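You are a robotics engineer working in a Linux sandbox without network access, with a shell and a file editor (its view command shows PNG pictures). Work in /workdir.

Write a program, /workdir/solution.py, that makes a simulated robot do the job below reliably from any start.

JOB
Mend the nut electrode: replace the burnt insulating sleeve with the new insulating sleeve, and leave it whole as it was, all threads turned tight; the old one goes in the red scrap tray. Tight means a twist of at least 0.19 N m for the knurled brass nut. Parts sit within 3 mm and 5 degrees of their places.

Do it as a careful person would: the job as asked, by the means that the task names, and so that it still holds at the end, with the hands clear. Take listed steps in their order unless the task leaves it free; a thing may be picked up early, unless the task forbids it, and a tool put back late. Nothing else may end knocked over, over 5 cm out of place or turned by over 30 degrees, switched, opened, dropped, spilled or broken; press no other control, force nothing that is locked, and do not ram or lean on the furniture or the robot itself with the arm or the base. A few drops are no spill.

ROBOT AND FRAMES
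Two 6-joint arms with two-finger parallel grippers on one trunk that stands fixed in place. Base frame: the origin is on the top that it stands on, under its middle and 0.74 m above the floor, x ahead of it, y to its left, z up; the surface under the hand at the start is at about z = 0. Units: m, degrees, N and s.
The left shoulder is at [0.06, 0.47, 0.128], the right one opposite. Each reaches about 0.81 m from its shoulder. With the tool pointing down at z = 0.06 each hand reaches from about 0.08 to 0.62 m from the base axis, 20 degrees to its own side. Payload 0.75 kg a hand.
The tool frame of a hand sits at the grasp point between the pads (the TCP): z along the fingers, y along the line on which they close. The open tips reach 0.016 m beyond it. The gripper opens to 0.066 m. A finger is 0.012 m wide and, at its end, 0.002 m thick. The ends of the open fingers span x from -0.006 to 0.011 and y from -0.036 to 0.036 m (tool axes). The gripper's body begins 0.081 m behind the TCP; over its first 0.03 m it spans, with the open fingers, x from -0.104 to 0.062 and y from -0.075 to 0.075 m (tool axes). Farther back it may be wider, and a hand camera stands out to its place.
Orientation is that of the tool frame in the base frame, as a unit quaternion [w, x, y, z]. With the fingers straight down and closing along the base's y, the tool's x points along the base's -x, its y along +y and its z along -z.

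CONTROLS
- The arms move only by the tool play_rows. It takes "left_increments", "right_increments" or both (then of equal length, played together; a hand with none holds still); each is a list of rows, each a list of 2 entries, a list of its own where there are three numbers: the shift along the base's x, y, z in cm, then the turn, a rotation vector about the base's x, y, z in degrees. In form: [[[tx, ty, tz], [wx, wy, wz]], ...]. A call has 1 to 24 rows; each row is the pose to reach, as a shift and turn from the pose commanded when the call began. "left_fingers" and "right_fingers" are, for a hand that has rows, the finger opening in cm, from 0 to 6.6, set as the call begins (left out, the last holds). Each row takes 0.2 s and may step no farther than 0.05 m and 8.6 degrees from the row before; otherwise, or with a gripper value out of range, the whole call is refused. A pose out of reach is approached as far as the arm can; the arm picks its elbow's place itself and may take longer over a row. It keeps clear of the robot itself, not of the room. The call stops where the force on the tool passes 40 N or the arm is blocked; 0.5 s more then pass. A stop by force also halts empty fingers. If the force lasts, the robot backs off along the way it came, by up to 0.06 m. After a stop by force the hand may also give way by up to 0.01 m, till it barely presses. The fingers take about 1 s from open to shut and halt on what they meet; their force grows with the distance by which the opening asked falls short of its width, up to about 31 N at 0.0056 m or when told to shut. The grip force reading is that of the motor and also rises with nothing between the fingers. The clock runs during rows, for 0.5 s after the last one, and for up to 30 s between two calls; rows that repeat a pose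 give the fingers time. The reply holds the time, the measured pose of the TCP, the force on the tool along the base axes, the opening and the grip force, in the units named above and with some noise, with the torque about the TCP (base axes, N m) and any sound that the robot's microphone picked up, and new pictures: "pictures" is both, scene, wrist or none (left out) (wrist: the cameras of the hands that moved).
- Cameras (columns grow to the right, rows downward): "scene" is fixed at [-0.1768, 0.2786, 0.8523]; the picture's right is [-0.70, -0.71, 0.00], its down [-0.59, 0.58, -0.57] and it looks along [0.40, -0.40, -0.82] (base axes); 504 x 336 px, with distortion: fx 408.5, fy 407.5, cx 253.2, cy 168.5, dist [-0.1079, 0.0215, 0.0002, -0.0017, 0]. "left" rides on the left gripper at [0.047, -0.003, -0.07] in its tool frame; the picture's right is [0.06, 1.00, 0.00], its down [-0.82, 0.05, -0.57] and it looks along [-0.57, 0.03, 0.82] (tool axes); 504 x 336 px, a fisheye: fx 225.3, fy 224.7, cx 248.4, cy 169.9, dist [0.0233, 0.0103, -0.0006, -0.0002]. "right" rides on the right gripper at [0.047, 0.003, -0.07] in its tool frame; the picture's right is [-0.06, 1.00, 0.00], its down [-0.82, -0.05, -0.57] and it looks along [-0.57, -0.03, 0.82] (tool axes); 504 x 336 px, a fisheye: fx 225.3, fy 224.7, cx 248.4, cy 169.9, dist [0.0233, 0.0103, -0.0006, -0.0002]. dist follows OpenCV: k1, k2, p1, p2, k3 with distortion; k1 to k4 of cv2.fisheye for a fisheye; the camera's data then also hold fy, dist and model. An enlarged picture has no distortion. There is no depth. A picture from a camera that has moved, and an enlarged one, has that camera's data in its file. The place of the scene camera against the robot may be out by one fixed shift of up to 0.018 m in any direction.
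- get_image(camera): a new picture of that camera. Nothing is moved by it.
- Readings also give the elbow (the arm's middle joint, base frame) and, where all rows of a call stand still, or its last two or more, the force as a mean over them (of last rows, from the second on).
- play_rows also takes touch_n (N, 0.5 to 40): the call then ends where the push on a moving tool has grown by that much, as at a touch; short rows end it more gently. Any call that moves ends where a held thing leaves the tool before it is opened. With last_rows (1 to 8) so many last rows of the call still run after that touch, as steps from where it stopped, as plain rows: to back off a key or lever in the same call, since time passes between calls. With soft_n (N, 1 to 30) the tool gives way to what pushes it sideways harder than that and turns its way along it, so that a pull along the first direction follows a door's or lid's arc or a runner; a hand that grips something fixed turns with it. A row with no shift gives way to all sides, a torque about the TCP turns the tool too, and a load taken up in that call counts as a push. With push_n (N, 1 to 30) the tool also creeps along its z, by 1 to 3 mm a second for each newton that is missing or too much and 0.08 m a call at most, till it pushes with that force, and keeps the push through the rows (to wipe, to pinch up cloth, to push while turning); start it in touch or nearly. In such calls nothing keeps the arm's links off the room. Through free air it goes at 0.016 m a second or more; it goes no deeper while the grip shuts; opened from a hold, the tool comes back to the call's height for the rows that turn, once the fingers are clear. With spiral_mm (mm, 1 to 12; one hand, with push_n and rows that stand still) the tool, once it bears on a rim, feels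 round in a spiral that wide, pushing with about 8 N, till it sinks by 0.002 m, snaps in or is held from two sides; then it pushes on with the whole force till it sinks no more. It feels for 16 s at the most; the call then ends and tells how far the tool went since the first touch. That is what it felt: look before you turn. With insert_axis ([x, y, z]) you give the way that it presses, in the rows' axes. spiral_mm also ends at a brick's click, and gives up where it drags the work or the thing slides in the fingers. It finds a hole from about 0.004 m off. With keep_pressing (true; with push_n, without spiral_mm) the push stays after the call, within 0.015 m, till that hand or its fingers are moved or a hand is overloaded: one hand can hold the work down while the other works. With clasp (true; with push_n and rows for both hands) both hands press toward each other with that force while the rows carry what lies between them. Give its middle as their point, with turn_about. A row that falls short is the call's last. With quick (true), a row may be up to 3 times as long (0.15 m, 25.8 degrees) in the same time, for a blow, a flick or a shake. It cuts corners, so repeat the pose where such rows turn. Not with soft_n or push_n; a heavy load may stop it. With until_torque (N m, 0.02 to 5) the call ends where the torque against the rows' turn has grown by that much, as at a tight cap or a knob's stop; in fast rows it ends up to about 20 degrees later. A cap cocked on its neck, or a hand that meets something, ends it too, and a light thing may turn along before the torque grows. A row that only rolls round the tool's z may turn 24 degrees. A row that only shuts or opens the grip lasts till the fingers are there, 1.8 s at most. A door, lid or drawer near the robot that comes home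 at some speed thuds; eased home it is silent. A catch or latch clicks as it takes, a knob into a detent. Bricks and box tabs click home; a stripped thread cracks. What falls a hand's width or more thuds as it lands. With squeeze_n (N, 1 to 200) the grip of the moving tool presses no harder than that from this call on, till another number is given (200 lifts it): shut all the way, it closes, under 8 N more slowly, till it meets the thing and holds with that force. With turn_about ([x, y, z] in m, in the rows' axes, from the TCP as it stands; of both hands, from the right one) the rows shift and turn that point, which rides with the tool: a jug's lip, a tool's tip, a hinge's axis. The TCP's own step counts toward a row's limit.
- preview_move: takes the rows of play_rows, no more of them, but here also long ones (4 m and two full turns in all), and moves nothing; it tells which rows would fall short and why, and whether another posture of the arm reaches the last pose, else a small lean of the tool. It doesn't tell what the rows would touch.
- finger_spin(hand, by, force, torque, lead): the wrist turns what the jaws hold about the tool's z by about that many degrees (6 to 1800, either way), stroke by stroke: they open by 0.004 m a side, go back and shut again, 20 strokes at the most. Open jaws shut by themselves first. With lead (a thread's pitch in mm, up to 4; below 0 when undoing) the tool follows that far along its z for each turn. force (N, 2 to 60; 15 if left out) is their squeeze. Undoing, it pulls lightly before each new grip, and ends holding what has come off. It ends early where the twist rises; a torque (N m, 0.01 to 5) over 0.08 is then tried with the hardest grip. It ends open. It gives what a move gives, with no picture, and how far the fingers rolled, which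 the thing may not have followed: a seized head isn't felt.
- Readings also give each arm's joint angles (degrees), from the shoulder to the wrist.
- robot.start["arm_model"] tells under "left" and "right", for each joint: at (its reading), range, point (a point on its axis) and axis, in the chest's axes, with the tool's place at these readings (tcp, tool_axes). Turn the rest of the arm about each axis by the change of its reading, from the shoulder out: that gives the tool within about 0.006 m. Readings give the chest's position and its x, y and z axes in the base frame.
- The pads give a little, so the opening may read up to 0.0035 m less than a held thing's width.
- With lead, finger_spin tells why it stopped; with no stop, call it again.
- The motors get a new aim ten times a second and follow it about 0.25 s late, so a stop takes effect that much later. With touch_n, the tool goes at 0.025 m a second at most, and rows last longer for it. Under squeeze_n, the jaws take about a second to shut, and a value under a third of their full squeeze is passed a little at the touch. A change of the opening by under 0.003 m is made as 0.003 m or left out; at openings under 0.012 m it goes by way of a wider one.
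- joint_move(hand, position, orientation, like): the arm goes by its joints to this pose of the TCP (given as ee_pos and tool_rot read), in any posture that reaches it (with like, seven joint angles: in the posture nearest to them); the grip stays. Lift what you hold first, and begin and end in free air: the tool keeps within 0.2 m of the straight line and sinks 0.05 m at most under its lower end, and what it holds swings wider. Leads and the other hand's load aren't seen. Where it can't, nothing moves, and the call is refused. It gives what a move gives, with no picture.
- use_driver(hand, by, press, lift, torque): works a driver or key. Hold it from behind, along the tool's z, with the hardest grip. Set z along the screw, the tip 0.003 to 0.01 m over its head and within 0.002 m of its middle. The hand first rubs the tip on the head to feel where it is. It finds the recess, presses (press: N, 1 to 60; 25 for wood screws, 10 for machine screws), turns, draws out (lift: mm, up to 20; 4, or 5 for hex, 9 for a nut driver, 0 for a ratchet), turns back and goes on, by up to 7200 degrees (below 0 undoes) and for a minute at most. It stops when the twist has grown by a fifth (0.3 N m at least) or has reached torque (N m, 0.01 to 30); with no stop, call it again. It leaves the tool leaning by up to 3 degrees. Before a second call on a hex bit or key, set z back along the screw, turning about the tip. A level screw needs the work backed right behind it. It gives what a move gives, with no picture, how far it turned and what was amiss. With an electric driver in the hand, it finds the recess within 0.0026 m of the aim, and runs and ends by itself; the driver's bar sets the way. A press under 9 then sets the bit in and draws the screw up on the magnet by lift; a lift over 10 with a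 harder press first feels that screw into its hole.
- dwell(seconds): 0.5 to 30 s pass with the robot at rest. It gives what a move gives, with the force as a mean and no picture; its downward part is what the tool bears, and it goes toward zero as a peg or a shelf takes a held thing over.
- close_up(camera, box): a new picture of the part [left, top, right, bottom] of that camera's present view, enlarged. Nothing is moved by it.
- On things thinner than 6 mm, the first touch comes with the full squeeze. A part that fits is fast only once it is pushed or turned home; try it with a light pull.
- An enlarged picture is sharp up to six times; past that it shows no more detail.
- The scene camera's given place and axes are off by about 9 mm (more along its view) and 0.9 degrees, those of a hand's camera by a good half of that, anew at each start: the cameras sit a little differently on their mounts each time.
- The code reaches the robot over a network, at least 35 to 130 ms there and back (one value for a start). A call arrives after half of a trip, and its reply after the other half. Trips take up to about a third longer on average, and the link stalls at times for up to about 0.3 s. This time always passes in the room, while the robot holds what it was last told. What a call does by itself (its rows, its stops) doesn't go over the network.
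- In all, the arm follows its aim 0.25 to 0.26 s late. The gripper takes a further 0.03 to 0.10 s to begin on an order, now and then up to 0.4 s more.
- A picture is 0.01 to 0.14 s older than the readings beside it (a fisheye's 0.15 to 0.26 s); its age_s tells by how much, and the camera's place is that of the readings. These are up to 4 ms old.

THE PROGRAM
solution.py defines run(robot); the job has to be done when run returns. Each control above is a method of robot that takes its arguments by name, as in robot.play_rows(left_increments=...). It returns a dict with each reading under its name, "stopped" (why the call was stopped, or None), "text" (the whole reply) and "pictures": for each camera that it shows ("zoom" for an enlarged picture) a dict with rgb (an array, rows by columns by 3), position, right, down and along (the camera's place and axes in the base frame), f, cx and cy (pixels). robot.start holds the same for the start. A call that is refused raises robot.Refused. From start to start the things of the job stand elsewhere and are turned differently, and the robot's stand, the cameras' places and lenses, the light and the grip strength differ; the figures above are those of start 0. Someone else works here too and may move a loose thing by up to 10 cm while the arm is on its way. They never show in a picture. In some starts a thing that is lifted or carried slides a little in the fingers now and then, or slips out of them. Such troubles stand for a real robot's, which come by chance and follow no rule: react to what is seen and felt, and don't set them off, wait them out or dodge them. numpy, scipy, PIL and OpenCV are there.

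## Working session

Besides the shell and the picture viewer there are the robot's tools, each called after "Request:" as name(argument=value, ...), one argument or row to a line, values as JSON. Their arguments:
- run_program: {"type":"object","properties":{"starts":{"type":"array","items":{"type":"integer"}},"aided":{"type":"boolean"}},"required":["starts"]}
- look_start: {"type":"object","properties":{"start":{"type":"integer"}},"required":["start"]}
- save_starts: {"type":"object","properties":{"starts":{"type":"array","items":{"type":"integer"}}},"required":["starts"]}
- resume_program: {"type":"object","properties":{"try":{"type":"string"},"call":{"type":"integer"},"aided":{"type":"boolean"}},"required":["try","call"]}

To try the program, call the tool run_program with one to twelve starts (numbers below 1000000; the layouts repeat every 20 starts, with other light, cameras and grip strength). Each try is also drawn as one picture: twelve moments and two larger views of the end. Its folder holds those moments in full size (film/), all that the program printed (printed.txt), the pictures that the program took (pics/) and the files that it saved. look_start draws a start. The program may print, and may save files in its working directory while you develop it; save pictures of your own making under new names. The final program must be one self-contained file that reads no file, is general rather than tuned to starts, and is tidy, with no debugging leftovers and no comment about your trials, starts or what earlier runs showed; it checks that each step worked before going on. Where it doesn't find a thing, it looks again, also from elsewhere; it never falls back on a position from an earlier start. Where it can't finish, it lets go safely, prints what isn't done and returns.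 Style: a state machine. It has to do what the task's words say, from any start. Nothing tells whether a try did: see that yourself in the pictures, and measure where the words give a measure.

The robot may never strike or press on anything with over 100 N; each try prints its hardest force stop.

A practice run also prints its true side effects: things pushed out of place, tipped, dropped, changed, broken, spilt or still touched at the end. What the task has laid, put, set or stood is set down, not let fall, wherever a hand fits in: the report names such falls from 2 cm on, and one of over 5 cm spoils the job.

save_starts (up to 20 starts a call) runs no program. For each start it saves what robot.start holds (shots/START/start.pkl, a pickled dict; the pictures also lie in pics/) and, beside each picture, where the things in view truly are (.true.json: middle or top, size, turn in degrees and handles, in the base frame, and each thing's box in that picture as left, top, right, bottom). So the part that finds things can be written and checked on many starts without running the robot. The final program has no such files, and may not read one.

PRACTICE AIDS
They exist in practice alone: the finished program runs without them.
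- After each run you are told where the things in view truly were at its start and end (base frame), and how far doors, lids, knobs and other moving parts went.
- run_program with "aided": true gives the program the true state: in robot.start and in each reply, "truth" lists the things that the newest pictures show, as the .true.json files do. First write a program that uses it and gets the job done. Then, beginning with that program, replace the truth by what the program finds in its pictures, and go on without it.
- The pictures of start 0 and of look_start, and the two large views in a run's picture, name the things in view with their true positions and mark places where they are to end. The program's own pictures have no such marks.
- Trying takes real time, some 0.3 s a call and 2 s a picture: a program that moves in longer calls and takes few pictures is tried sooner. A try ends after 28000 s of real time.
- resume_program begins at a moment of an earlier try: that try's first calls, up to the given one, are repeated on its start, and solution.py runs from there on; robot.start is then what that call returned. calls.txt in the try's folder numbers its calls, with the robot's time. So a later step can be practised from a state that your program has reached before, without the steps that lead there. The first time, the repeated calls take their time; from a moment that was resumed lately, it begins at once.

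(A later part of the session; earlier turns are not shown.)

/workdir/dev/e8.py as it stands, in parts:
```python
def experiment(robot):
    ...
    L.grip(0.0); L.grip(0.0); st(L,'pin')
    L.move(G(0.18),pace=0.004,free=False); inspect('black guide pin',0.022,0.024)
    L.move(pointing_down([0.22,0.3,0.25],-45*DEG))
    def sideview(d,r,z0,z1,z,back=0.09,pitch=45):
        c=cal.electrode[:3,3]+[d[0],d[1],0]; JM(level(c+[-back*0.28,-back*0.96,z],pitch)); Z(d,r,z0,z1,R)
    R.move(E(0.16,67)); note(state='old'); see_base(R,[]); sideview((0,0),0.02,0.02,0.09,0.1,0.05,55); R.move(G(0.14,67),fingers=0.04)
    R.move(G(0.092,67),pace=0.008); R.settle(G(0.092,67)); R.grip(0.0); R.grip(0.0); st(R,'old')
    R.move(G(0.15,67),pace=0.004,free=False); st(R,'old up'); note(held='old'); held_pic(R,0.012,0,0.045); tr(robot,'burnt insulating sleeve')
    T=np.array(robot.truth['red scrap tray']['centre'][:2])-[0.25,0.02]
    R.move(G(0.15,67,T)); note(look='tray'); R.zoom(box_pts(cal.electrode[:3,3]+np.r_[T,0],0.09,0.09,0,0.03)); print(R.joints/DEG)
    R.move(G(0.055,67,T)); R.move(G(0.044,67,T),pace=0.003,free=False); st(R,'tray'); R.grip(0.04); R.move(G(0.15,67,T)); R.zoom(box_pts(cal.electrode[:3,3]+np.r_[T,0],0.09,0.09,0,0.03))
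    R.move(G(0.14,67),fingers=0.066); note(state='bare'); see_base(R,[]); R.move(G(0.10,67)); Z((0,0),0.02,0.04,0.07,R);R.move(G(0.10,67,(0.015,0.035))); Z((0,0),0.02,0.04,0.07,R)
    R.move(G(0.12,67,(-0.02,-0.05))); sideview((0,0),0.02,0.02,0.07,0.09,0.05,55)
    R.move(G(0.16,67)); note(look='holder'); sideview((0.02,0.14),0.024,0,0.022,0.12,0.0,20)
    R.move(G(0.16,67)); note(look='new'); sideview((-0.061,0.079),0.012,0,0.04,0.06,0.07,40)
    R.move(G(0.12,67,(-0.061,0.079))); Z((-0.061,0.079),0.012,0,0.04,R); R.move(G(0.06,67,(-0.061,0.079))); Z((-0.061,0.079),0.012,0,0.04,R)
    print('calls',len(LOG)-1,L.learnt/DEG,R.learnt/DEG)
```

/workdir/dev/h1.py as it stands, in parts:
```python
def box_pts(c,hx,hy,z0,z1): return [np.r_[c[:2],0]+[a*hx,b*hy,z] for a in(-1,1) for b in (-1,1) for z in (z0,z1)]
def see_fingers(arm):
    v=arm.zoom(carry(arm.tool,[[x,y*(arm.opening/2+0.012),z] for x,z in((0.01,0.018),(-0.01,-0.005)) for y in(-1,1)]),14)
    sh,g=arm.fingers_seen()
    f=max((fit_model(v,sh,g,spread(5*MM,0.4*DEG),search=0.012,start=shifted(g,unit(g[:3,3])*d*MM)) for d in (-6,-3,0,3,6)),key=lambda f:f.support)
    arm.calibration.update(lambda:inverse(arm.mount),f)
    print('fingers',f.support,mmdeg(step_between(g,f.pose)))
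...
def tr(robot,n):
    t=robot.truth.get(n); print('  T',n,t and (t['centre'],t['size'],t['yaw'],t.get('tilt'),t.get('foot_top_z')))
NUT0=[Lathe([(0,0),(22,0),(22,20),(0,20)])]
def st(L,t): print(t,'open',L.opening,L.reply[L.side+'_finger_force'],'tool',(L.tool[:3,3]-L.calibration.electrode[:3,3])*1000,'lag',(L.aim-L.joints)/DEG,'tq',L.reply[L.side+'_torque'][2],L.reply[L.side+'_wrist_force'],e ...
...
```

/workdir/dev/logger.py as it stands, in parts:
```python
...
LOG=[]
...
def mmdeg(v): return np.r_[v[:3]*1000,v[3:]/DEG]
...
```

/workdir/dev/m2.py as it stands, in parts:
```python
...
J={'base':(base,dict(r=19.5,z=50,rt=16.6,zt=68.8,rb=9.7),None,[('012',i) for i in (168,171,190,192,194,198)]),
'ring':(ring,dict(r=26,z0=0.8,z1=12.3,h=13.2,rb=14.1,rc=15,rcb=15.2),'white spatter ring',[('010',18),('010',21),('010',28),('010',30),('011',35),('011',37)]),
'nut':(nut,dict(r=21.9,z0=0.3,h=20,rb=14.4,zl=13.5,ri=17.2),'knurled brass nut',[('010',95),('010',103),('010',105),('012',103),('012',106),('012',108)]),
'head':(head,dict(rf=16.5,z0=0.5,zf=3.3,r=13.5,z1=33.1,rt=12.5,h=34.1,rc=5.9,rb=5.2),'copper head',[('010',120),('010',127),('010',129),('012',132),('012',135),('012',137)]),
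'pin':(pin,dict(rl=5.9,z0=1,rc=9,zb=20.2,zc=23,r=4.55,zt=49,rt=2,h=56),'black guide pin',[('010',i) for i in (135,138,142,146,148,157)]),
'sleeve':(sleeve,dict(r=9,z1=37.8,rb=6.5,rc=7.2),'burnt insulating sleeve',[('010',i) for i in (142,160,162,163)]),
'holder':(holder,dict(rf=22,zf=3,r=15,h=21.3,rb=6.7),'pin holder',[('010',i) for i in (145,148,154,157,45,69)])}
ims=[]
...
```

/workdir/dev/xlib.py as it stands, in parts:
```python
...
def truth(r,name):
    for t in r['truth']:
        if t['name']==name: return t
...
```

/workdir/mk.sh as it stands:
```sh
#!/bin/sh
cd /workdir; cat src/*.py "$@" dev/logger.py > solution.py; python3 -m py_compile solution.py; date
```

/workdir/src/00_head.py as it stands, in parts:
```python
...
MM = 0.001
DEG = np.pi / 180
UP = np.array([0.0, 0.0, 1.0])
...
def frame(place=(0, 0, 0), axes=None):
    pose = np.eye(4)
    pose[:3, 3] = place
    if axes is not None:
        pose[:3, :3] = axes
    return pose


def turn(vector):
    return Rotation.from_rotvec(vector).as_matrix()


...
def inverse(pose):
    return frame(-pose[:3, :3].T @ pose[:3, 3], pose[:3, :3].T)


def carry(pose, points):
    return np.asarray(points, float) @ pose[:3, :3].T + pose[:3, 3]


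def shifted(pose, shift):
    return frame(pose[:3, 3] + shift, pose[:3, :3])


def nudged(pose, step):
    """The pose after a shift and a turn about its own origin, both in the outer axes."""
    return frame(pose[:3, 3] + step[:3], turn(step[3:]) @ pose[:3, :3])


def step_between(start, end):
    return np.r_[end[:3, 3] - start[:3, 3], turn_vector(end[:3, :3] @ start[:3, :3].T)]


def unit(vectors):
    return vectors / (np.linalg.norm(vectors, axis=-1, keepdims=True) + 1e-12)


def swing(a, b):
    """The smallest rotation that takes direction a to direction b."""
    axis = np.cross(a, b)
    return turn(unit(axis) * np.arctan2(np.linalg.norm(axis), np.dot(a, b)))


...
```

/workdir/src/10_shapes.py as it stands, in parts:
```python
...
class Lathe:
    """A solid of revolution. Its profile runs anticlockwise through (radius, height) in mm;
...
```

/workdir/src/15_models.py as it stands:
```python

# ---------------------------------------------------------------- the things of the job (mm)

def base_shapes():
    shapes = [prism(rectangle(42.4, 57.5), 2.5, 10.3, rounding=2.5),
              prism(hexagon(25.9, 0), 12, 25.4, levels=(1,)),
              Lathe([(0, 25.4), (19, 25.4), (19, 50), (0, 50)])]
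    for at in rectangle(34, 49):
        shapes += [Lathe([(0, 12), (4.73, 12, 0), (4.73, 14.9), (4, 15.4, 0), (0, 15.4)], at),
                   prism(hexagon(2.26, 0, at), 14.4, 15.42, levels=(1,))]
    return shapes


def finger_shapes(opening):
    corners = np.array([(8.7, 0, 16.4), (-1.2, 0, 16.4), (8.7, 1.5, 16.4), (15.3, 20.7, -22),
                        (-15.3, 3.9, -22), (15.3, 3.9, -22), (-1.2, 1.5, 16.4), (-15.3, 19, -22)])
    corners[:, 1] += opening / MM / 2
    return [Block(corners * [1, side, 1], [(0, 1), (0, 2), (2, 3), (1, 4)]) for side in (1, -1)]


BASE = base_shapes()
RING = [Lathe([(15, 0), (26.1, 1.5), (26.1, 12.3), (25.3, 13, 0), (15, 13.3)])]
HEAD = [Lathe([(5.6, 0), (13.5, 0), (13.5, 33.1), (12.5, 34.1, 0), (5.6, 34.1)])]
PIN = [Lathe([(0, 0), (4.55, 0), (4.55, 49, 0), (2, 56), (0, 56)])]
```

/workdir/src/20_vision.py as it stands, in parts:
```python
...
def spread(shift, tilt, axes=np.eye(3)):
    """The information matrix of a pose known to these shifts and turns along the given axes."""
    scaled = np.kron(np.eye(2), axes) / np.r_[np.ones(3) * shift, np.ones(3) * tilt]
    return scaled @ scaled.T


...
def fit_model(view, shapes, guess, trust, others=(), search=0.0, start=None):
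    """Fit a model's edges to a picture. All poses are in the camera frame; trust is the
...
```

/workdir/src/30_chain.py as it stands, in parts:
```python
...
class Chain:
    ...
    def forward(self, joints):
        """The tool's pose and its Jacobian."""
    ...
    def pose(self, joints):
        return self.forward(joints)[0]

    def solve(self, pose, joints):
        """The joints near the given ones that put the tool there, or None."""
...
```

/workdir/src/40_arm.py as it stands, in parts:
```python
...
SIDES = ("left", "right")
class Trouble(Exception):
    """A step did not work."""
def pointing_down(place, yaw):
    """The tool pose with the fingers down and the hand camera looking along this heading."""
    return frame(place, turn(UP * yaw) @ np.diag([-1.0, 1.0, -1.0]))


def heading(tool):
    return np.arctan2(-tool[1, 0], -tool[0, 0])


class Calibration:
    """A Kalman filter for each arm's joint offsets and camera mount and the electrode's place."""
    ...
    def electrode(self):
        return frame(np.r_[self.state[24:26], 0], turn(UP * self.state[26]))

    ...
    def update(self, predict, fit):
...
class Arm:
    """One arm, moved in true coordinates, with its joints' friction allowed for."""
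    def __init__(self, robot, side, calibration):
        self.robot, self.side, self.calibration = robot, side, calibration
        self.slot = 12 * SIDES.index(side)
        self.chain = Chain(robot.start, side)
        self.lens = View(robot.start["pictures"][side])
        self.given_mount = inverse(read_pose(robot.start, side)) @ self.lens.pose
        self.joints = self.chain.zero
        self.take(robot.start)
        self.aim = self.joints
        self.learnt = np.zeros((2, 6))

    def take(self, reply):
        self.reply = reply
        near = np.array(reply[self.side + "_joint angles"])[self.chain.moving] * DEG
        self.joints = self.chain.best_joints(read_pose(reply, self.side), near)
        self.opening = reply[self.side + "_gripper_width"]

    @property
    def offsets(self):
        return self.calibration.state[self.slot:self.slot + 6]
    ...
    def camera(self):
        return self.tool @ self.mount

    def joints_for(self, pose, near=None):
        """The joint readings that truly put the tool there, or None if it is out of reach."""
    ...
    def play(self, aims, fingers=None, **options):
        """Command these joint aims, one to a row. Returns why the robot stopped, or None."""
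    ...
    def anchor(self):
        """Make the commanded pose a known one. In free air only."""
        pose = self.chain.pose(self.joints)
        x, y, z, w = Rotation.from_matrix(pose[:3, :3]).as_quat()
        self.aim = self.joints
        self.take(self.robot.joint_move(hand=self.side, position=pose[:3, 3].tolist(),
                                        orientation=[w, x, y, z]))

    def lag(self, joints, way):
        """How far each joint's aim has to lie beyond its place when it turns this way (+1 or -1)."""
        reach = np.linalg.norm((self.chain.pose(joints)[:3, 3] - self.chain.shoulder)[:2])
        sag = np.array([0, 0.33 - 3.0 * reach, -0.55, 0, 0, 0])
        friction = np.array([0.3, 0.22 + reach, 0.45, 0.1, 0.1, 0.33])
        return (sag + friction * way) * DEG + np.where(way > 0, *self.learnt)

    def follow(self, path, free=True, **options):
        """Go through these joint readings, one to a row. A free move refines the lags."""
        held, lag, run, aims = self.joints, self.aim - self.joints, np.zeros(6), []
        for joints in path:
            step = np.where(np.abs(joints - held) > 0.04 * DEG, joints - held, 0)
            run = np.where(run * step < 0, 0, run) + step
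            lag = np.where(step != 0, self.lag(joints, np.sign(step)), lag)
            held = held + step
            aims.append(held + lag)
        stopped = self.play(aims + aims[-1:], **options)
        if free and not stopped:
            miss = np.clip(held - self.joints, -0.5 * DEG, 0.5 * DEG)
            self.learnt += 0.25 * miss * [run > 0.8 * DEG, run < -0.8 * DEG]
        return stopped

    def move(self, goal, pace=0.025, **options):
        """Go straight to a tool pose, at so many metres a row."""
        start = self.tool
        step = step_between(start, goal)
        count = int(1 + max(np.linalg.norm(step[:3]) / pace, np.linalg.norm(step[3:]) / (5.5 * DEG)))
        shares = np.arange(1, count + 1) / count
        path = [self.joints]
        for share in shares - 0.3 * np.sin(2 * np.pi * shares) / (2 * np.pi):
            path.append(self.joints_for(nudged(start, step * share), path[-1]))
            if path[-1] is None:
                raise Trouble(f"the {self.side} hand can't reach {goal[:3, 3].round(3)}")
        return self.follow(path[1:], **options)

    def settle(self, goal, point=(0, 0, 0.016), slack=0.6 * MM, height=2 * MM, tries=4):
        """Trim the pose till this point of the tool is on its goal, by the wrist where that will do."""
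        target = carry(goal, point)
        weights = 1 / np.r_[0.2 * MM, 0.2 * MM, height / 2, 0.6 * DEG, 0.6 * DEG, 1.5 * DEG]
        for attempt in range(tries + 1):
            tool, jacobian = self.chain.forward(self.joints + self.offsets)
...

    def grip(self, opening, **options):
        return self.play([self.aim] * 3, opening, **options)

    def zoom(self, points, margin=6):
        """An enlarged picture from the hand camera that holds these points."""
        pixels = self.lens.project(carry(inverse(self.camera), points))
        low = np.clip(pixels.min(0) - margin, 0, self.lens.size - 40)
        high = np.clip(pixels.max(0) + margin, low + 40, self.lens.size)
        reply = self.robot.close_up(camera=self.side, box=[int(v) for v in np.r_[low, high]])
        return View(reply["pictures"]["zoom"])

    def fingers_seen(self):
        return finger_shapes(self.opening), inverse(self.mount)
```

View /tmp/b.png

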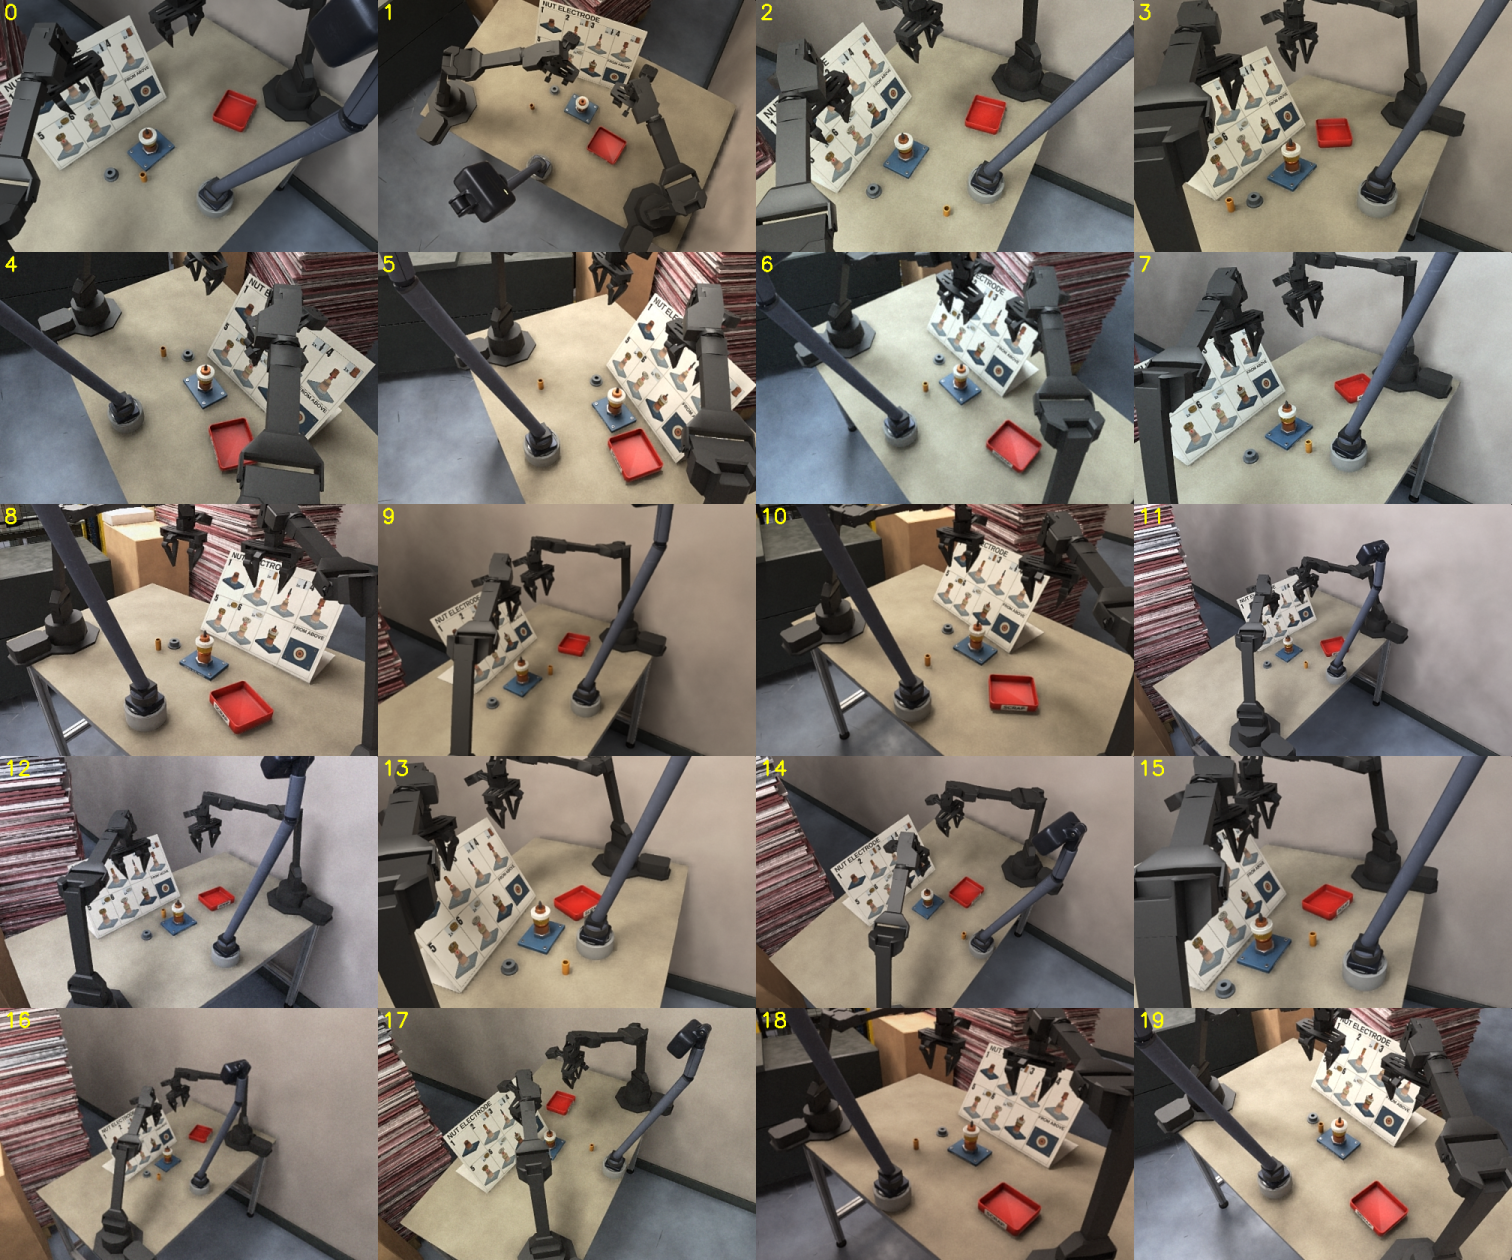

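View /tmp/a.png

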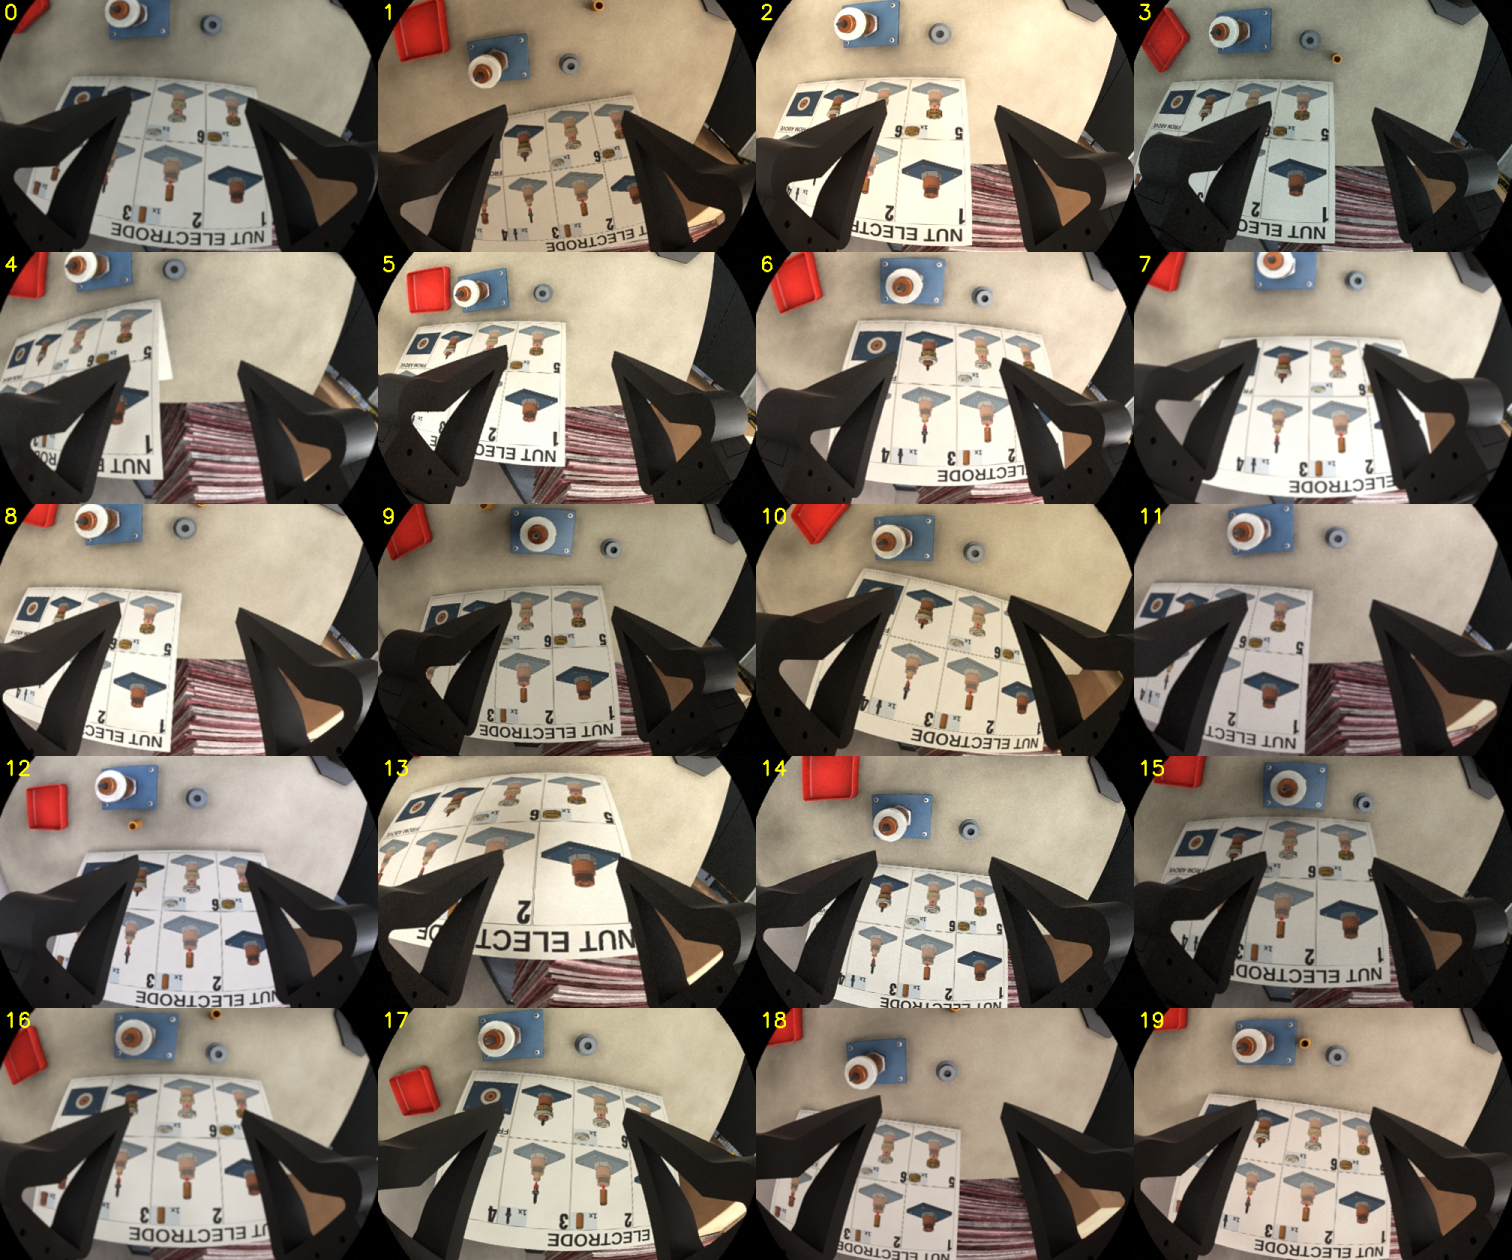

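```bash
cd /workdir; python3 - <<'EOF'
s=open('src/40_arm.py').read()
s=s.replace('''        self.learnt = np.zeros((2, 6))
''','''        self.way = np.zeros(6)
        self.extra = np.zeros(6)
''')
s=s.replace('''        self.opening = reply[self.side + "_gripper_width"]
''','''        self.opening = reply[self.side + "_gripper_width"]
        self.push = reply[self.side + "_wrist_force"][2]
        self.twist = reply[self.side + "_torque"][2]
''')
a=s.index('    def lag(self'); b=s.index('    def grip(')
s=s[:a]+'''    def lag(self, joints, way):
        """How far each joint's aim has to lie beyond its place when it turns this way (+1 or -1)."""
        reach = np.linalg.norm((self.chain.pose(joints)[:3, 3] - self.chain.shoulder)[:2])
        sag = np.array([0, 0.33 - 3.0 * reach, -0.5, 0, 0, 0])
        friction = np.array([0.25, 0.18 + reach, 0.48, 0.08, 0.12, 0.3])
        return (sag + friction * way) * DEG

    def learn(self):
        """Note how far the joints rest from where the lag puts them. In free air only."""
        self.extra = np.clip(self.aim - self.joints - self.lag(self.joints, self.way), -1.5 * DEG, 1.5 * DEG)

    def follow(self, path, **options):
        """Go through these joint readings, one to a row."""
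        held, aims = self.joints, []
        for joints in path:
            step = np.where(np.abs(joints - held) > 0.03 * DEG, joints - held, 0)
            way = np.where(step != 0, np.sign(step), self.way)
            self.extra = self.extra * np.where(way != self.way, [0.4, 0.4, 1, 0.4, 1, 0.4], 1)
            self.way, held = way, held + step
            aims.append(held + self.lag(held, way) + self.extra)
        return self.play(aims + aims[-1:], **options)

    def move(self, goal, pace=0.025, **options):
        """Go straight to a tool pose through free air, at so many metres a row."""
        start = self.tool
        step = step_between(start, goal)
        count = int(1 + max(np.linalg.norm(step[:3]) / pace, np.linalg.norm(step[3:]) / (5.5 * DEG)))
        shares = np.arange(1, count + 1) / count
        path = [self.joints]
        for share in shares - 0.3 * np.sin(2 * np.pi * shares) / (2 * np.pi):
            path.append(self.joints_for(nudged(start, step * share), path[-1]))
            if path[-1] is None:
                raise Trouble(f"the {self.side} hand can't reach {goal[:3, 3].round(3)}")
        stopped = self.follow(path[1:], **options)
        if stopped:
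            raise Trouble(f"the {self.side} hand was stopped: {stopped}")
        self.learn()

    def step(self, goal, point, rise):
        """Rise or sink a little, and steer a point of the tool onto the upright line through its goal."""
        tool, jacobian = self.chain.forward(self.joints + self.offsets)
        here = carry(tool, point)
        jacobian[:3] += np.cross(jacobian[3:].T, here - tool[:3, 3]).T
        error = np.r_[0.8 * (carry(goal, point) - here)[:2], rise, 0.6 * step_between(tool, goal)[3:]]
        weights = 1 / np.r_[0.2 * MM, 0.2 * MM, 0.5 * MM, 0.5 * DEG, 0.5 * DEG, 1.5 * DEG]
        worth_reversing = np.array([0.12, 0.3, 0.1, 0.05, 0, 1]) * DEG
        used = np.ones(6, bool)
        for _ in range(3):
            change = np.linalg.lstsq(jacobian * used * weights[:, None], error * weights)[0]
            used &= (change * self.way > 0) | (np.abs(change) > worth_reversing)
        self.follow([self.joints + change * used])

    def glide(self, goal, point, stride=3 * MM, force=5.0):
        """Go up or down to a tool pose in short steered steps. False if something is in the way."""
        target = carry(goal, point)
        sense = np.sign(target[2] - carry(self.tool, point)[2])
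        pushes, short = [], 0.0
        for _ in range(60):
            height = carry(self.tool, point)[2]
            left = (target[2] - height) * sense
            if left < 0.8 * MM:
                return True
            wanted = min(left, stride) + short
            self.step(goal, point, wanted * sense)
            made = (carry(self.tool, point)[2] - height) * sense
            print('    glide', (carry(self.tool, point) - target) / MM, step_between(goal, self.tool)[3:] / DEG, round(wanted / MM, 1), round(made / MM, 1), self.push)
            usual = np.median(pushes[-3:]) if pushes else -2.0 * sense
            resisted = (usual - self.push) * sense
            if resisted > force and made < 0.8 * wanted or wanted - made > 7 * MM:
                return False
            if made > 0.6 * wanted and resisted < 0.6 * force:
                self.learn()
                pushes.append(self.push)
                short = 0.0
            else:
                short = max(wanted - made, 0.0)
        return False

    def roll(self, angle, **options):
        """Turn the last joint alone, so that the tool keeps its axis."""
        count = int(1 + abs(angle) / (20 * DEG))
        steps = np.arange(1, count + 1)[:, None] / count * np.r_[np.zeros(5), angle]
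        self.way[5] = np.sign(angle)
        return self.play(list(self.aim + steps) + [self.aim + steps[-1]], **options)

'''+s[b:]
s=s.replace("return self.play([self.aim] * 3, opening, **options)","return self.play([self.aim] * 2, opening, **options)")
open('src/40_arm.py','w').write(s)
s=open('src/15_models.py').read()
s=s.replace("Lathe([(0, 25.4), (19, 25.4), (19, 50), (0, 50)])]","""Lathe([(0, 25.4), (19.9, 25.4, 0), (19.9, 50.1), (16.7, 50.1, 0), (16.7, 69), (15.7, 70, 0),
                     (10.6, 70, 0), (9.8, 69.2), (9.8, 50, 0), (0, 50)])]""")
s=s[:s.index('RING =')]+'''RING = [Lathe([(14.1, 1.2, 0), (14.9, 0), (25.2, 0, 0), (26, 0.8), (26, 12.3), (25.2, 13.3, 0), (15, 13.3),
               (14.1, 12.1, 0)])]
NUT = [Lathe([(17.3, 0), (21.9, 0.4), (21.9, 20), (14.3, 20), (14.3, 13.5), (17.3, 13.5, 0)])]
HEAD = [Lathe([(9.9, 0), (16.3, 0.5), (16.3, 3.3), (13.6, 3.3, 0), (13.6, 33.1), (12.7, 34.1), (5.8, 34.1),
               (5.5, 33.3, 0), (5.5, 25, 0), (9.9, 25, 0)])]
PIN = [Lathe([(0, 0), (5, 0, 0), (6, 1), (6, 20, 0), (9, 20.2), (9, 26), (4.55, 28), (4.55, 49, 0), (2, 56),
              (0, 56)])]
SLEEVE = [Lathe([(6.5, 0, 0), (9, 0.5), (9, 37.4), (7.1, 38), (6.5, 37.3, 0)])]
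HOLDER = [Lathe([(0, 0), (22, 0, 0), (22, 3), (15, 3), (15, 21.2), (6.7, 21.2), (6.7, 4, 0), (0, 4)])]
'''
open('src/15_models.py','w').write(s)
EOF
cat > dev/e10.py <<'EOF'
PARTS={ # shapes, radius, height, tip height, seat, clear z, truth name
'ring':(RING,.026,.0133,.0035,.080,.107,'white spatter ring'),'nut':(NUT,.022,.02,.006,.060,.107,'knurled brass nut'),
'head':(HEAD,.0165,.034,.018,.070,.117,'copper head'),'pin':(PIN,.009,.056,.035,.068,.090,'black guide pin'),
'old':(SLEEVE,.009,.038,.026,.050,.072,'burnt insulating sleeve'),'new':(SLEEVE,.009,.038,.026,.050,.072,'new insulating sleeve'),
'holder':(HOLDER,.022,.021,0,0,0,'pin holder')}
def experiment(robot):
    cal=Calibration(); L,R=[Arm(robot,s,cal) for s in SIDES]; robot.arms={'left':L,'right':R}
    E0=np.array(robot.truth['copper head']['centre'][:2]); cal.state[24:26]=E0
    for a in (L,R): a.anchor()
    at={}; stack=['old','pin','head','nut','ring']; held={}
    def note(**k): robot.note=k
    def axis(z): return cal.electrode[:3,3]+UP*z
    E=lambda z,yaw:pointing_down(axis(z),yaw*DEG)
    def solids(A,skip=None):
        o=[A.fingers_seen()]; back=inverse(A.camera)
        o+=[(PARTS[n][0],back@frame(axis(PARTS[n][4]))) for n in stack if n!=skip]
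        o+=[(PARTS[n][0],back@p) for n,p in at.items() if n!=skip]
        o+=[(PARTS[n][0],inverse(A.mount)@p) for n,p in held.items() if n!=skip]
        return o
    def base(A,search=0.003):
        note(look='base',stack=list(stack),held=dict(held)); v=A.zoom(box_pts(axis(0),0.047,0.062,0,0.012)+box_pts(axis(0),0.02,0.02,0.07,0.11),6+search*1000)
        pred=lambda:inverse(A.camera)@cal.electrode
        g=pred(); f=fit_model(v,BASE,g,spread(0.01,2*DEG),solids(A),search=search)
        print('base',round(f.support,2),mmdeg(step_between(g,f.pose)))
        if f.support>0.6:
            cal.covariance[A.slot:A.slot+6,A.slot:A.slot+6]+=np.eye(6)*(0.02*DEG)**2; cal.update(pred,f)
    def see(A,n,guess,search=0.004,tilt=0.4):
        sh,r,h=PARTS[n][:3]; note(look=n,guess=guess,stack=list(stack),held=dict(held),at=dict(at)); v=A.zoom(carry(guess,box_pts([0,0],r+search,r+search,0,h)))
        back=inverse(A.camera); g=back@guess; oth=solids(A,n)+[(BASE,back@cal.electrode)]
        f=max((fit_model(v,sh,g,spread([search,search,0.0015],tilt*DEG,back[:3,:3]),oth,search=search,start=shifted(g,back[:3,2]*d*MM)) for d in (0,-2,2)),key=lambda f:f.support)
        p=A.camera@f.pose; print('see',n,round(f.support,2),mmdeg(step_between(guess,p))); tr(robot,PARTS[n][6]); return frame(p[:3,3],swing(UP,p[:3,2]))
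    def see_held(A,n):
        p=see(A,n,A.tool@held[n],0.002,1.0); held[n]=inverse(A.tool)@p
    def grasp_pose(n,p,yaw): return pointing_down(p[:3,3]+UP*(PARTS[n][3]+0.0164),yaw)@frame([-0.0035,0,0])
    TIP=[0.0035,0,0.016]
    def natural(A,p): d=p-A.chain.shoulder; return np.arctan2(d[1],d[0])
    def over(A,place,yaw,z=0.165,**k):
        if A.tool[2,3]<z-0.01: A.move(shifted(A.tool,UP*(z-A.tool[2,3])))
        A.move(pointing_down(np.r_[place[:2],z],yaw),**k)
    def take(A,n):
        p=at[n] if n in at else frame(axis(PARTS[n][4])); yaw=natural(A,p[:3,3]); r=PARTS[n][1]
        over(A,p[:3,3],yaw,fingers=min(0.066,2*r+0.022)); A.move(shifted(grasp_pose(n,p,yaw),UP*(0.012+PARTS[n][2]-PARTS[n][3])))
        if n in stack: base(A); p=frame(axis(PARTS[n][4]))
        q=see(A,n,p,0.008 if n in at else 0.002); p=frame(np.r_[q[:2,3],q[2,3] if n in at else p[2,3]])
        A.glide(grasp_pose(n,p,yaw),TIP,5*MM); A.grip(0.0); st(A,'shut '+n)
        held[n]=inverse(A.tool)@frame(np.r_[carry(A.tool,TIP)[:2],p[2,3]]); at.pop(n,None)
        if n in stack: stack.remove(n); see_held(A,n); draw_out(A,n)
        elif n=='pin': A.glide(shifted(A.tool,UP*0.02),TIP,4*MM)
    def tool_for(A,n,place,yaw):
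        g=held[n]; tool=pointing_down((0,0,0),yaw); tool=frame(axes=swing((tool@g)[:3,2],UP)@tool[:3,:3])
        return shifted(tool,place-(tool@g)[:3,3])
    def draw_out(A,n,z=None):
        ok=A.glide(tool_for(A,n,axis(z or PARTS[n][5]),heading(A.tool)),held[n][:3,3],4*MM); print('out',n,ok); return ok
    def put(A,n,place,above=0.012,holder=False):
        yaw=natural(A,place); over(A,place,yaw); A.move(tool_for(A,n,place+UP*(above+0.012),yaw)); see_held(A,n)
        if holder:
            at['holder']=see(A,'holder',at['holder'],0.008); place=at['holder'][:3,3]+UP*0.004
        ok=A.glide(tool_for(A,n,place-UP*0.006,yaw),held[n][:3,3],4*MM); print('put',n,ok,((A.tool@held[n])[:3,3]-place)/MM)
        release(A,n); at[n]=frame(np.r_[(A.tool@held.pop(n))[:2,3],place[2]]); A.move(shifted(A.tool,UP*0.035)); at[n]=see(A,n,at[n])
    def release(A,n):
        A.follow([A.joints]); A.grip(min(0.066,A.opening+0.016))
    def insert(A,n,yaw=None):
        yaw=natural(A,axis(0)) if yaw is None else yaw; over(A,axis(0),natural(A,axis(0)),0.17)
        A.move(tool_for(A,n,axis(max(PARTS[n][5],0.125 if 'pin' in stack else 0)+0.008),yaw)); base(A); see_held(A,n)
        ok=A.glide(tool_for(A,n,axis(PARTS[n][4]-0.005),yaw),held[n][:3,3],3.5*MM); print('insert',n,ok,((A.tool@held[n])[:3,3]-axis(PARTS[n][4]))/MM); see_held(A,n)
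        if n!='nut': release(A,n); held.pop(n); stack.append(n); A.move(shifted(A.tool,UP*0.035)); see(A,n,frame(axis(PARTS[n][4])),0.002,1.5)
    AWAY={R:pointing_down([0.25,-0.22,0.25],60*DEG),L:pointing_down([0.25,0.22,0.25],-60*DEG)}
    L.move(AWAY[L])
    for A,s in ((R,1),(L,-1)):
        A.move(E(0.19,0),fingers=0.04); see_fingers(A); base(A,0.015); A.move(E(0.17,100*s),fingers=0.066); base(A,0.008)
        if A is R: A.move(AWAY[A])
    def rough(n): return frame(np.r_[robot.truth[PARTS[n][6]]['centre'][:2]-E0+axis(0)[:2],0])
    at['holder']=rough('holder'); at['new']=rough('new')
    take(L,'ring'); put(L,'ring',axis(0)+[-0.11,-0.02,0])
    over(L,axis(0),-67*DEG); L.move(E(0.11,-67),fingers=0.058); L.roll(-160*DEG-L.joints[5]); base(L); y=heading(L.tool)/DEG; z=0.060
    for k in range(9):
        G=E(z+0.0224,y)
        if k==0: L.glide(G,[0,0,0.016],5*MM)
        else: L.step(G,[0,0,0.016],G[2,3]-L.tool[2,3])
        L.grip(0.0); held['nut']=inverse(L.tool)@frame(axis(z)); L.roll(20*DEG); L.roll(300*DEG); st(L,'rolled'); z+=0.00133
        if draw_out(L,'nut',(L.tool@held['nut'])[2,3]+0.006): break
        release(L,'nut'); L.roll(-320*DEG)
    stack.remove('nut'); see_held(L,'nut'); draw_out(L,'nut'); L.move(shifted(L.tool,UP*0.025)); L.roll(-L.joints[5]); put(L,'nut',axis(0)+[-0.14,0.08,0])
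    take(L,'head'); put(L,'head',axis(0)+[-0.05,0.2,0])
    take(L,'pin')
    if E0[0]==0.25:
        def level(p,pitch=90): return pointing_down(p,np.arctan2(p[1]+0.47,p[0]-0.06))@frame(axes=turn([0,-pitch*DEG,0]))
        def JM(pose):
            a=R.joints; seed=a.copy(); seed[3]=0; seed[5]=0; b=R.chain.solve(pose,seed)
            if abs(b[3])>90*DEG: b[3]-=np.sign(b[3])*np.pi; b[4]=-b[4]; b[5]-=np.sign(b[5])*np.pi
            n=int(np.abs(b-a).max()/(3.5*DEG))+2; R.follow([a+(b-a)*(i+1)/n for i in range(n)])
        over(L,axis(0)+[0,0.16,0],-60*DEG); L.move(pointing_down([0.25,0.19,0.30],-20*DEG)); c=carry(L.tool,[0.0035,0,0.024])
        JM(level([0.22,0.11,c[2]+0.045])); note(side='pin'); R.zoom(box_pts(c,0.02,0.02,c[2]-0.03,c[2]+0.03)); JM(level([0.19,-0.02,0.28])); JM(AWAY[R])
    put(L,'pin',at['holder'][:3,3]+UP*0.004,0.022,True); over(L,AWAY[L][:3,3],-60*DEG); L.move(AWAY[L])
    take(R,'old'); T=np.array(robot.truth['red scrap tray']['centre'][:2])-E0+axis(0)[:2]; T+=unit(T-R.chain.shoulder[:2])*0.025
    over(R,axis(0),67*DEG,0.125); R.move(pointing_down(np.r_[T,0.095],natural(R,np.r_[T,0]))); print(R.joints/DEG)
    R.glide(tool_for(R,'old',np.r_[T,-0.002],heading(R.tool)),TIP,6*MM); release(R,'old'); held.pop('old'); R.move(shifted(R.tool,UP*0.04)); tr(robot,PARTS['old'][6]); R.move(AWAY[R])
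    take(L,'new'); insert(L,'new'); take(L,'pin'); insert(L,'pin'); take(L,'head'); insert(L,'head')
    take(L,'nut'); insert(L,'nut'); print('calls',len(LOG)-1); y=heading(L.tool)
    def nt(t): st(L,t); print('    nut z',(L.tool@held['nut'])[2,3]/MM); tr(robot,PARTS['nut'][6])
    L.roll(-160*DEG-L.joints[5]); nt('first')
    for k in range(7):
        release(L,'nut'); L.roll(160*DEG-L.joints[5]); z=robot.truth[PARTS['nut'][6]]['foot_top_z'][0]; G=E(z+0.0224,heading(L.tool)/DEG); L.step(G,[0,0,0.016],G[2,3]-L.tool[2,3])
        L.grip(0.0,squeeze_n=12); held['nut']=inverse(L.tool)@frame(axis(z)); L.step(L.tool,[0,0,0.016],-0.002)
        n=4 if z>0.0615 else 32
        for i in range(n):
            L.roll(-320*DEG/n); nt('in')
            if L.twist>0.3: break
        if L.twist>0.3: break
    for i in range(3): L.roll(-2*DEG); nt('more')
    release(L,'nut'); held.pop('nut'); stack.append('nut'); L.move(shifted(L.tool,UP*0.07)); L.roll(-L.joints[5]); L.grip(0.066,squeeze_n=200)
    take(L,'ring'); insert(L,'ring'); over(L,AWAY[L][:3,3],-60*DEG)
EOF
./mk.sh dev/h1.py dev/e10.py
```

```text
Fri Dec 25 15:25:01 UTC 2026
```

Request:
run_program(
  starts=[0],
  aided=true,
)

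```text
start 0: the program ran to its end; ended at 647 s after 487 calls; force stops 0; side effects: none; picture: runs/014_start0/film.png
truly, at the start (base frame, m): new insulating sleeve middle [0.189, 0.099, 0.019], turned -161.0 degrees; black guide pin middle [0.25, 0.02, 0.096], turned -90.0 degrees; copper head middle [0.25, 0.02, 0.087], turned -90.0 degrees; white spatter ring middle [0.25, 0.02, 0.087], turned -90.0 degrees; knurled brass nut middle [0.25, 0.02, 0.07], turned -90.0 degrees; scrap top [0.162, -0.273, 0.004], turned -72.0 degrees; leaflet middle [0.476, 0.051, 0.133], turned -93.0 degrees; pin holder middle [0.27, 0.16, 0.011], turned -90.0 degrees; red scrap tray middle [0.162, -0.273, 0.015], turned -72.0 degrees
truly, at the end (base frame, m): new insulating sleeve middle [0.25, 0.02, 0.069], turned -155.0 degrees; black guide pin middle [0.25, 0.02, 0.096], turned -90.0 degrees; copper head middle [0.25, 0.02, 0.087], turned -155.0 degrees; white spatter ring middle [0.251, 0.02, 0.087], turned -89.0 degrees; knurled brass nut middle [0.25, 0.02, 0.07], turned 102.0 degrees; burnt insulating sleeve middle [0.168, -0.246, 0.023], turned -90.0 degrees; scrap top [0.162, -0.273, 0.004], turned -72.0 degrees; pin holder middle [0.27, 0.159, 0.011], turned -90.0 degrees; red scrap tray middle [0.162, -0.273, 0.015], turned -72.0 degrees; leaflet middle [0.476, 0.051, 0.133], turned -93.0 degrees
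-0.46 -1.2 ] tq 0.48 [-1.1, 5.4, 4.3] []
    nut z 58.86706526845971
  T knurled brass nut ([0.25, 0.02, 0.07], [0.044, 0.044, 0.02], 102.0, 0, [0.06, 0.08])
more open 0.0437 12.8 tool [-0.14  0.96 83.71] lag [ 0.35 -0.51 -0.93  0.08 -0.68 -1.06] tq 0.46 [-0.6, 4.2, 5.6] []
    nut z 58.944881876667424
  T knurled brass nut ([0.25, 0.02, 0.07], [0.044, 0.044, 0.02], 102.0, 0, [0.06, 0.08])
see ring 0.96 [-1.48  4.48  0.18  0.28  0.11  0.  ]
  T white spatter ring ([0.142, -0.003, 0.007], [0.052, 0.052, 0.013], -103.0, 0, [0.0, 0.013])
    glide [ 0.09 -1.34 17.56] [ 0.33 -0.1  -0.23] 5.0 4.1 1.4
    glide [-0.32 -0.36 13.18] [ 0.14 -0.09 -0.24] 5.0 4.4 2.0
    glide [-0.37 -0.94  7.63] [ 0.2  -0.08 -0.27] 5.0 5.6 1.5
    glide [-0.6   0.09  2.26] [ 0.22 -0.07 -0.25] 5.0 5.4 1.9
    glide [ 0.06  0.01 -1.28] [-0.21 -0.27 -0.32] 2.3 3.5 1.4
shut ring open 0.0504 31.2 tool [-107.45  -23.11   18.14] lag [ 0.29 -0.38 -0.55 -0.08  0.32 -0.13] tq 0.04 [-0.1, 0.3, 2.5] []
base 0.95 [ 0.   -0.19  0.02  0.23 -0.04 -0.  ]
see ring 0.92 [ 0.23 -0.88  0.13  0.14  0.08 -0.  ]
  T white spatter ring ([0.25, 0.021, 0.138], [0.052, 0.052, 0.013], -89.0, 0, [0.131, 0.144])
    glide [-0.11 -0.4  53.93] [0.17 0.13 0.08] 3.5 2.6 0.8
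    glide [-0.11 -0.48 51.03] [0.15 0.12 0.04] 3.5 2.9 1.8
    glide [-0.21 -0.38 48.44] [0.12 0.13 0.16] 3.5 2.6 2.0
    glide [ 0.36  0.52 42.68] [ 0.27 -0.12  0.21] 3.5 5.8 1.5
    glide [-0.21  0.33 37.87] [ 0.12 -0.18  0.12] 3.5 4.8 1.1
    glide [-0.09  0.12 35.58] [ 0.03 -0.21  0.09] 3.5 2.3 1.0
    glide [-1.18 -0.03 32.98] [-0.   -0.22 -0.04] 3.5 2.6 1.2
    glide [-1.87  0.18 28.86] [ 0.43  0.1  -0.02] 3.5 4.1 -0.2
    glide [ 0.57 -0.95 24.78] [-0.21  0.04  0.29] 3.5 4.1 2.9
    glide [ 0.39 -0.95 21.49] [-0.31  0.03  0.31] 3.5 3.3 1.5
    glide [ 0.46 -0.45 20.02] [-0.25  0.14  0.44] 3.5 1.5 1.8
    glide [ 0.87 -0.59 17.14] [-0.41  0.17  0.5 ] 5.5 2.9 1.7
    glide [ 0.98 -0.11 14.34] [-0.16  0.15  0.54] 6.1 2.8 2.0
    glide [ 1.08 -0.67  9.87] [-0.06  0.21  0.51] 6.8 4.5 2.1
    glide [1.31 0.03 5.6 ] [ 0.01 -0.14  0.36] 3.5 4.3 6.3
    glide [ 1.26 -0.03  5.48] [-0.28 -0.24  0.29] 3.5 0.1 11.1
insert ring False [ 1.26 -0.03  0.48]
see ring 0.89 [-0.06  0.11  0.02  0.67  0.47  0.  ]
  T white spatter ring ([0.251, 0.02, 0.087], [0.052, 0.052, 0.013], -89.0, 0, [0.08, 0.093])
see ring 0.97 [ 1.37 -0.15  0.64  0.25  0.13 -0.  ]
  T white spatter ring ([0.251, 0.02, 0.087], [0.052, 0.052, 0.013], -89.0, 0, [0.08, 0.093])
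real time 631
```

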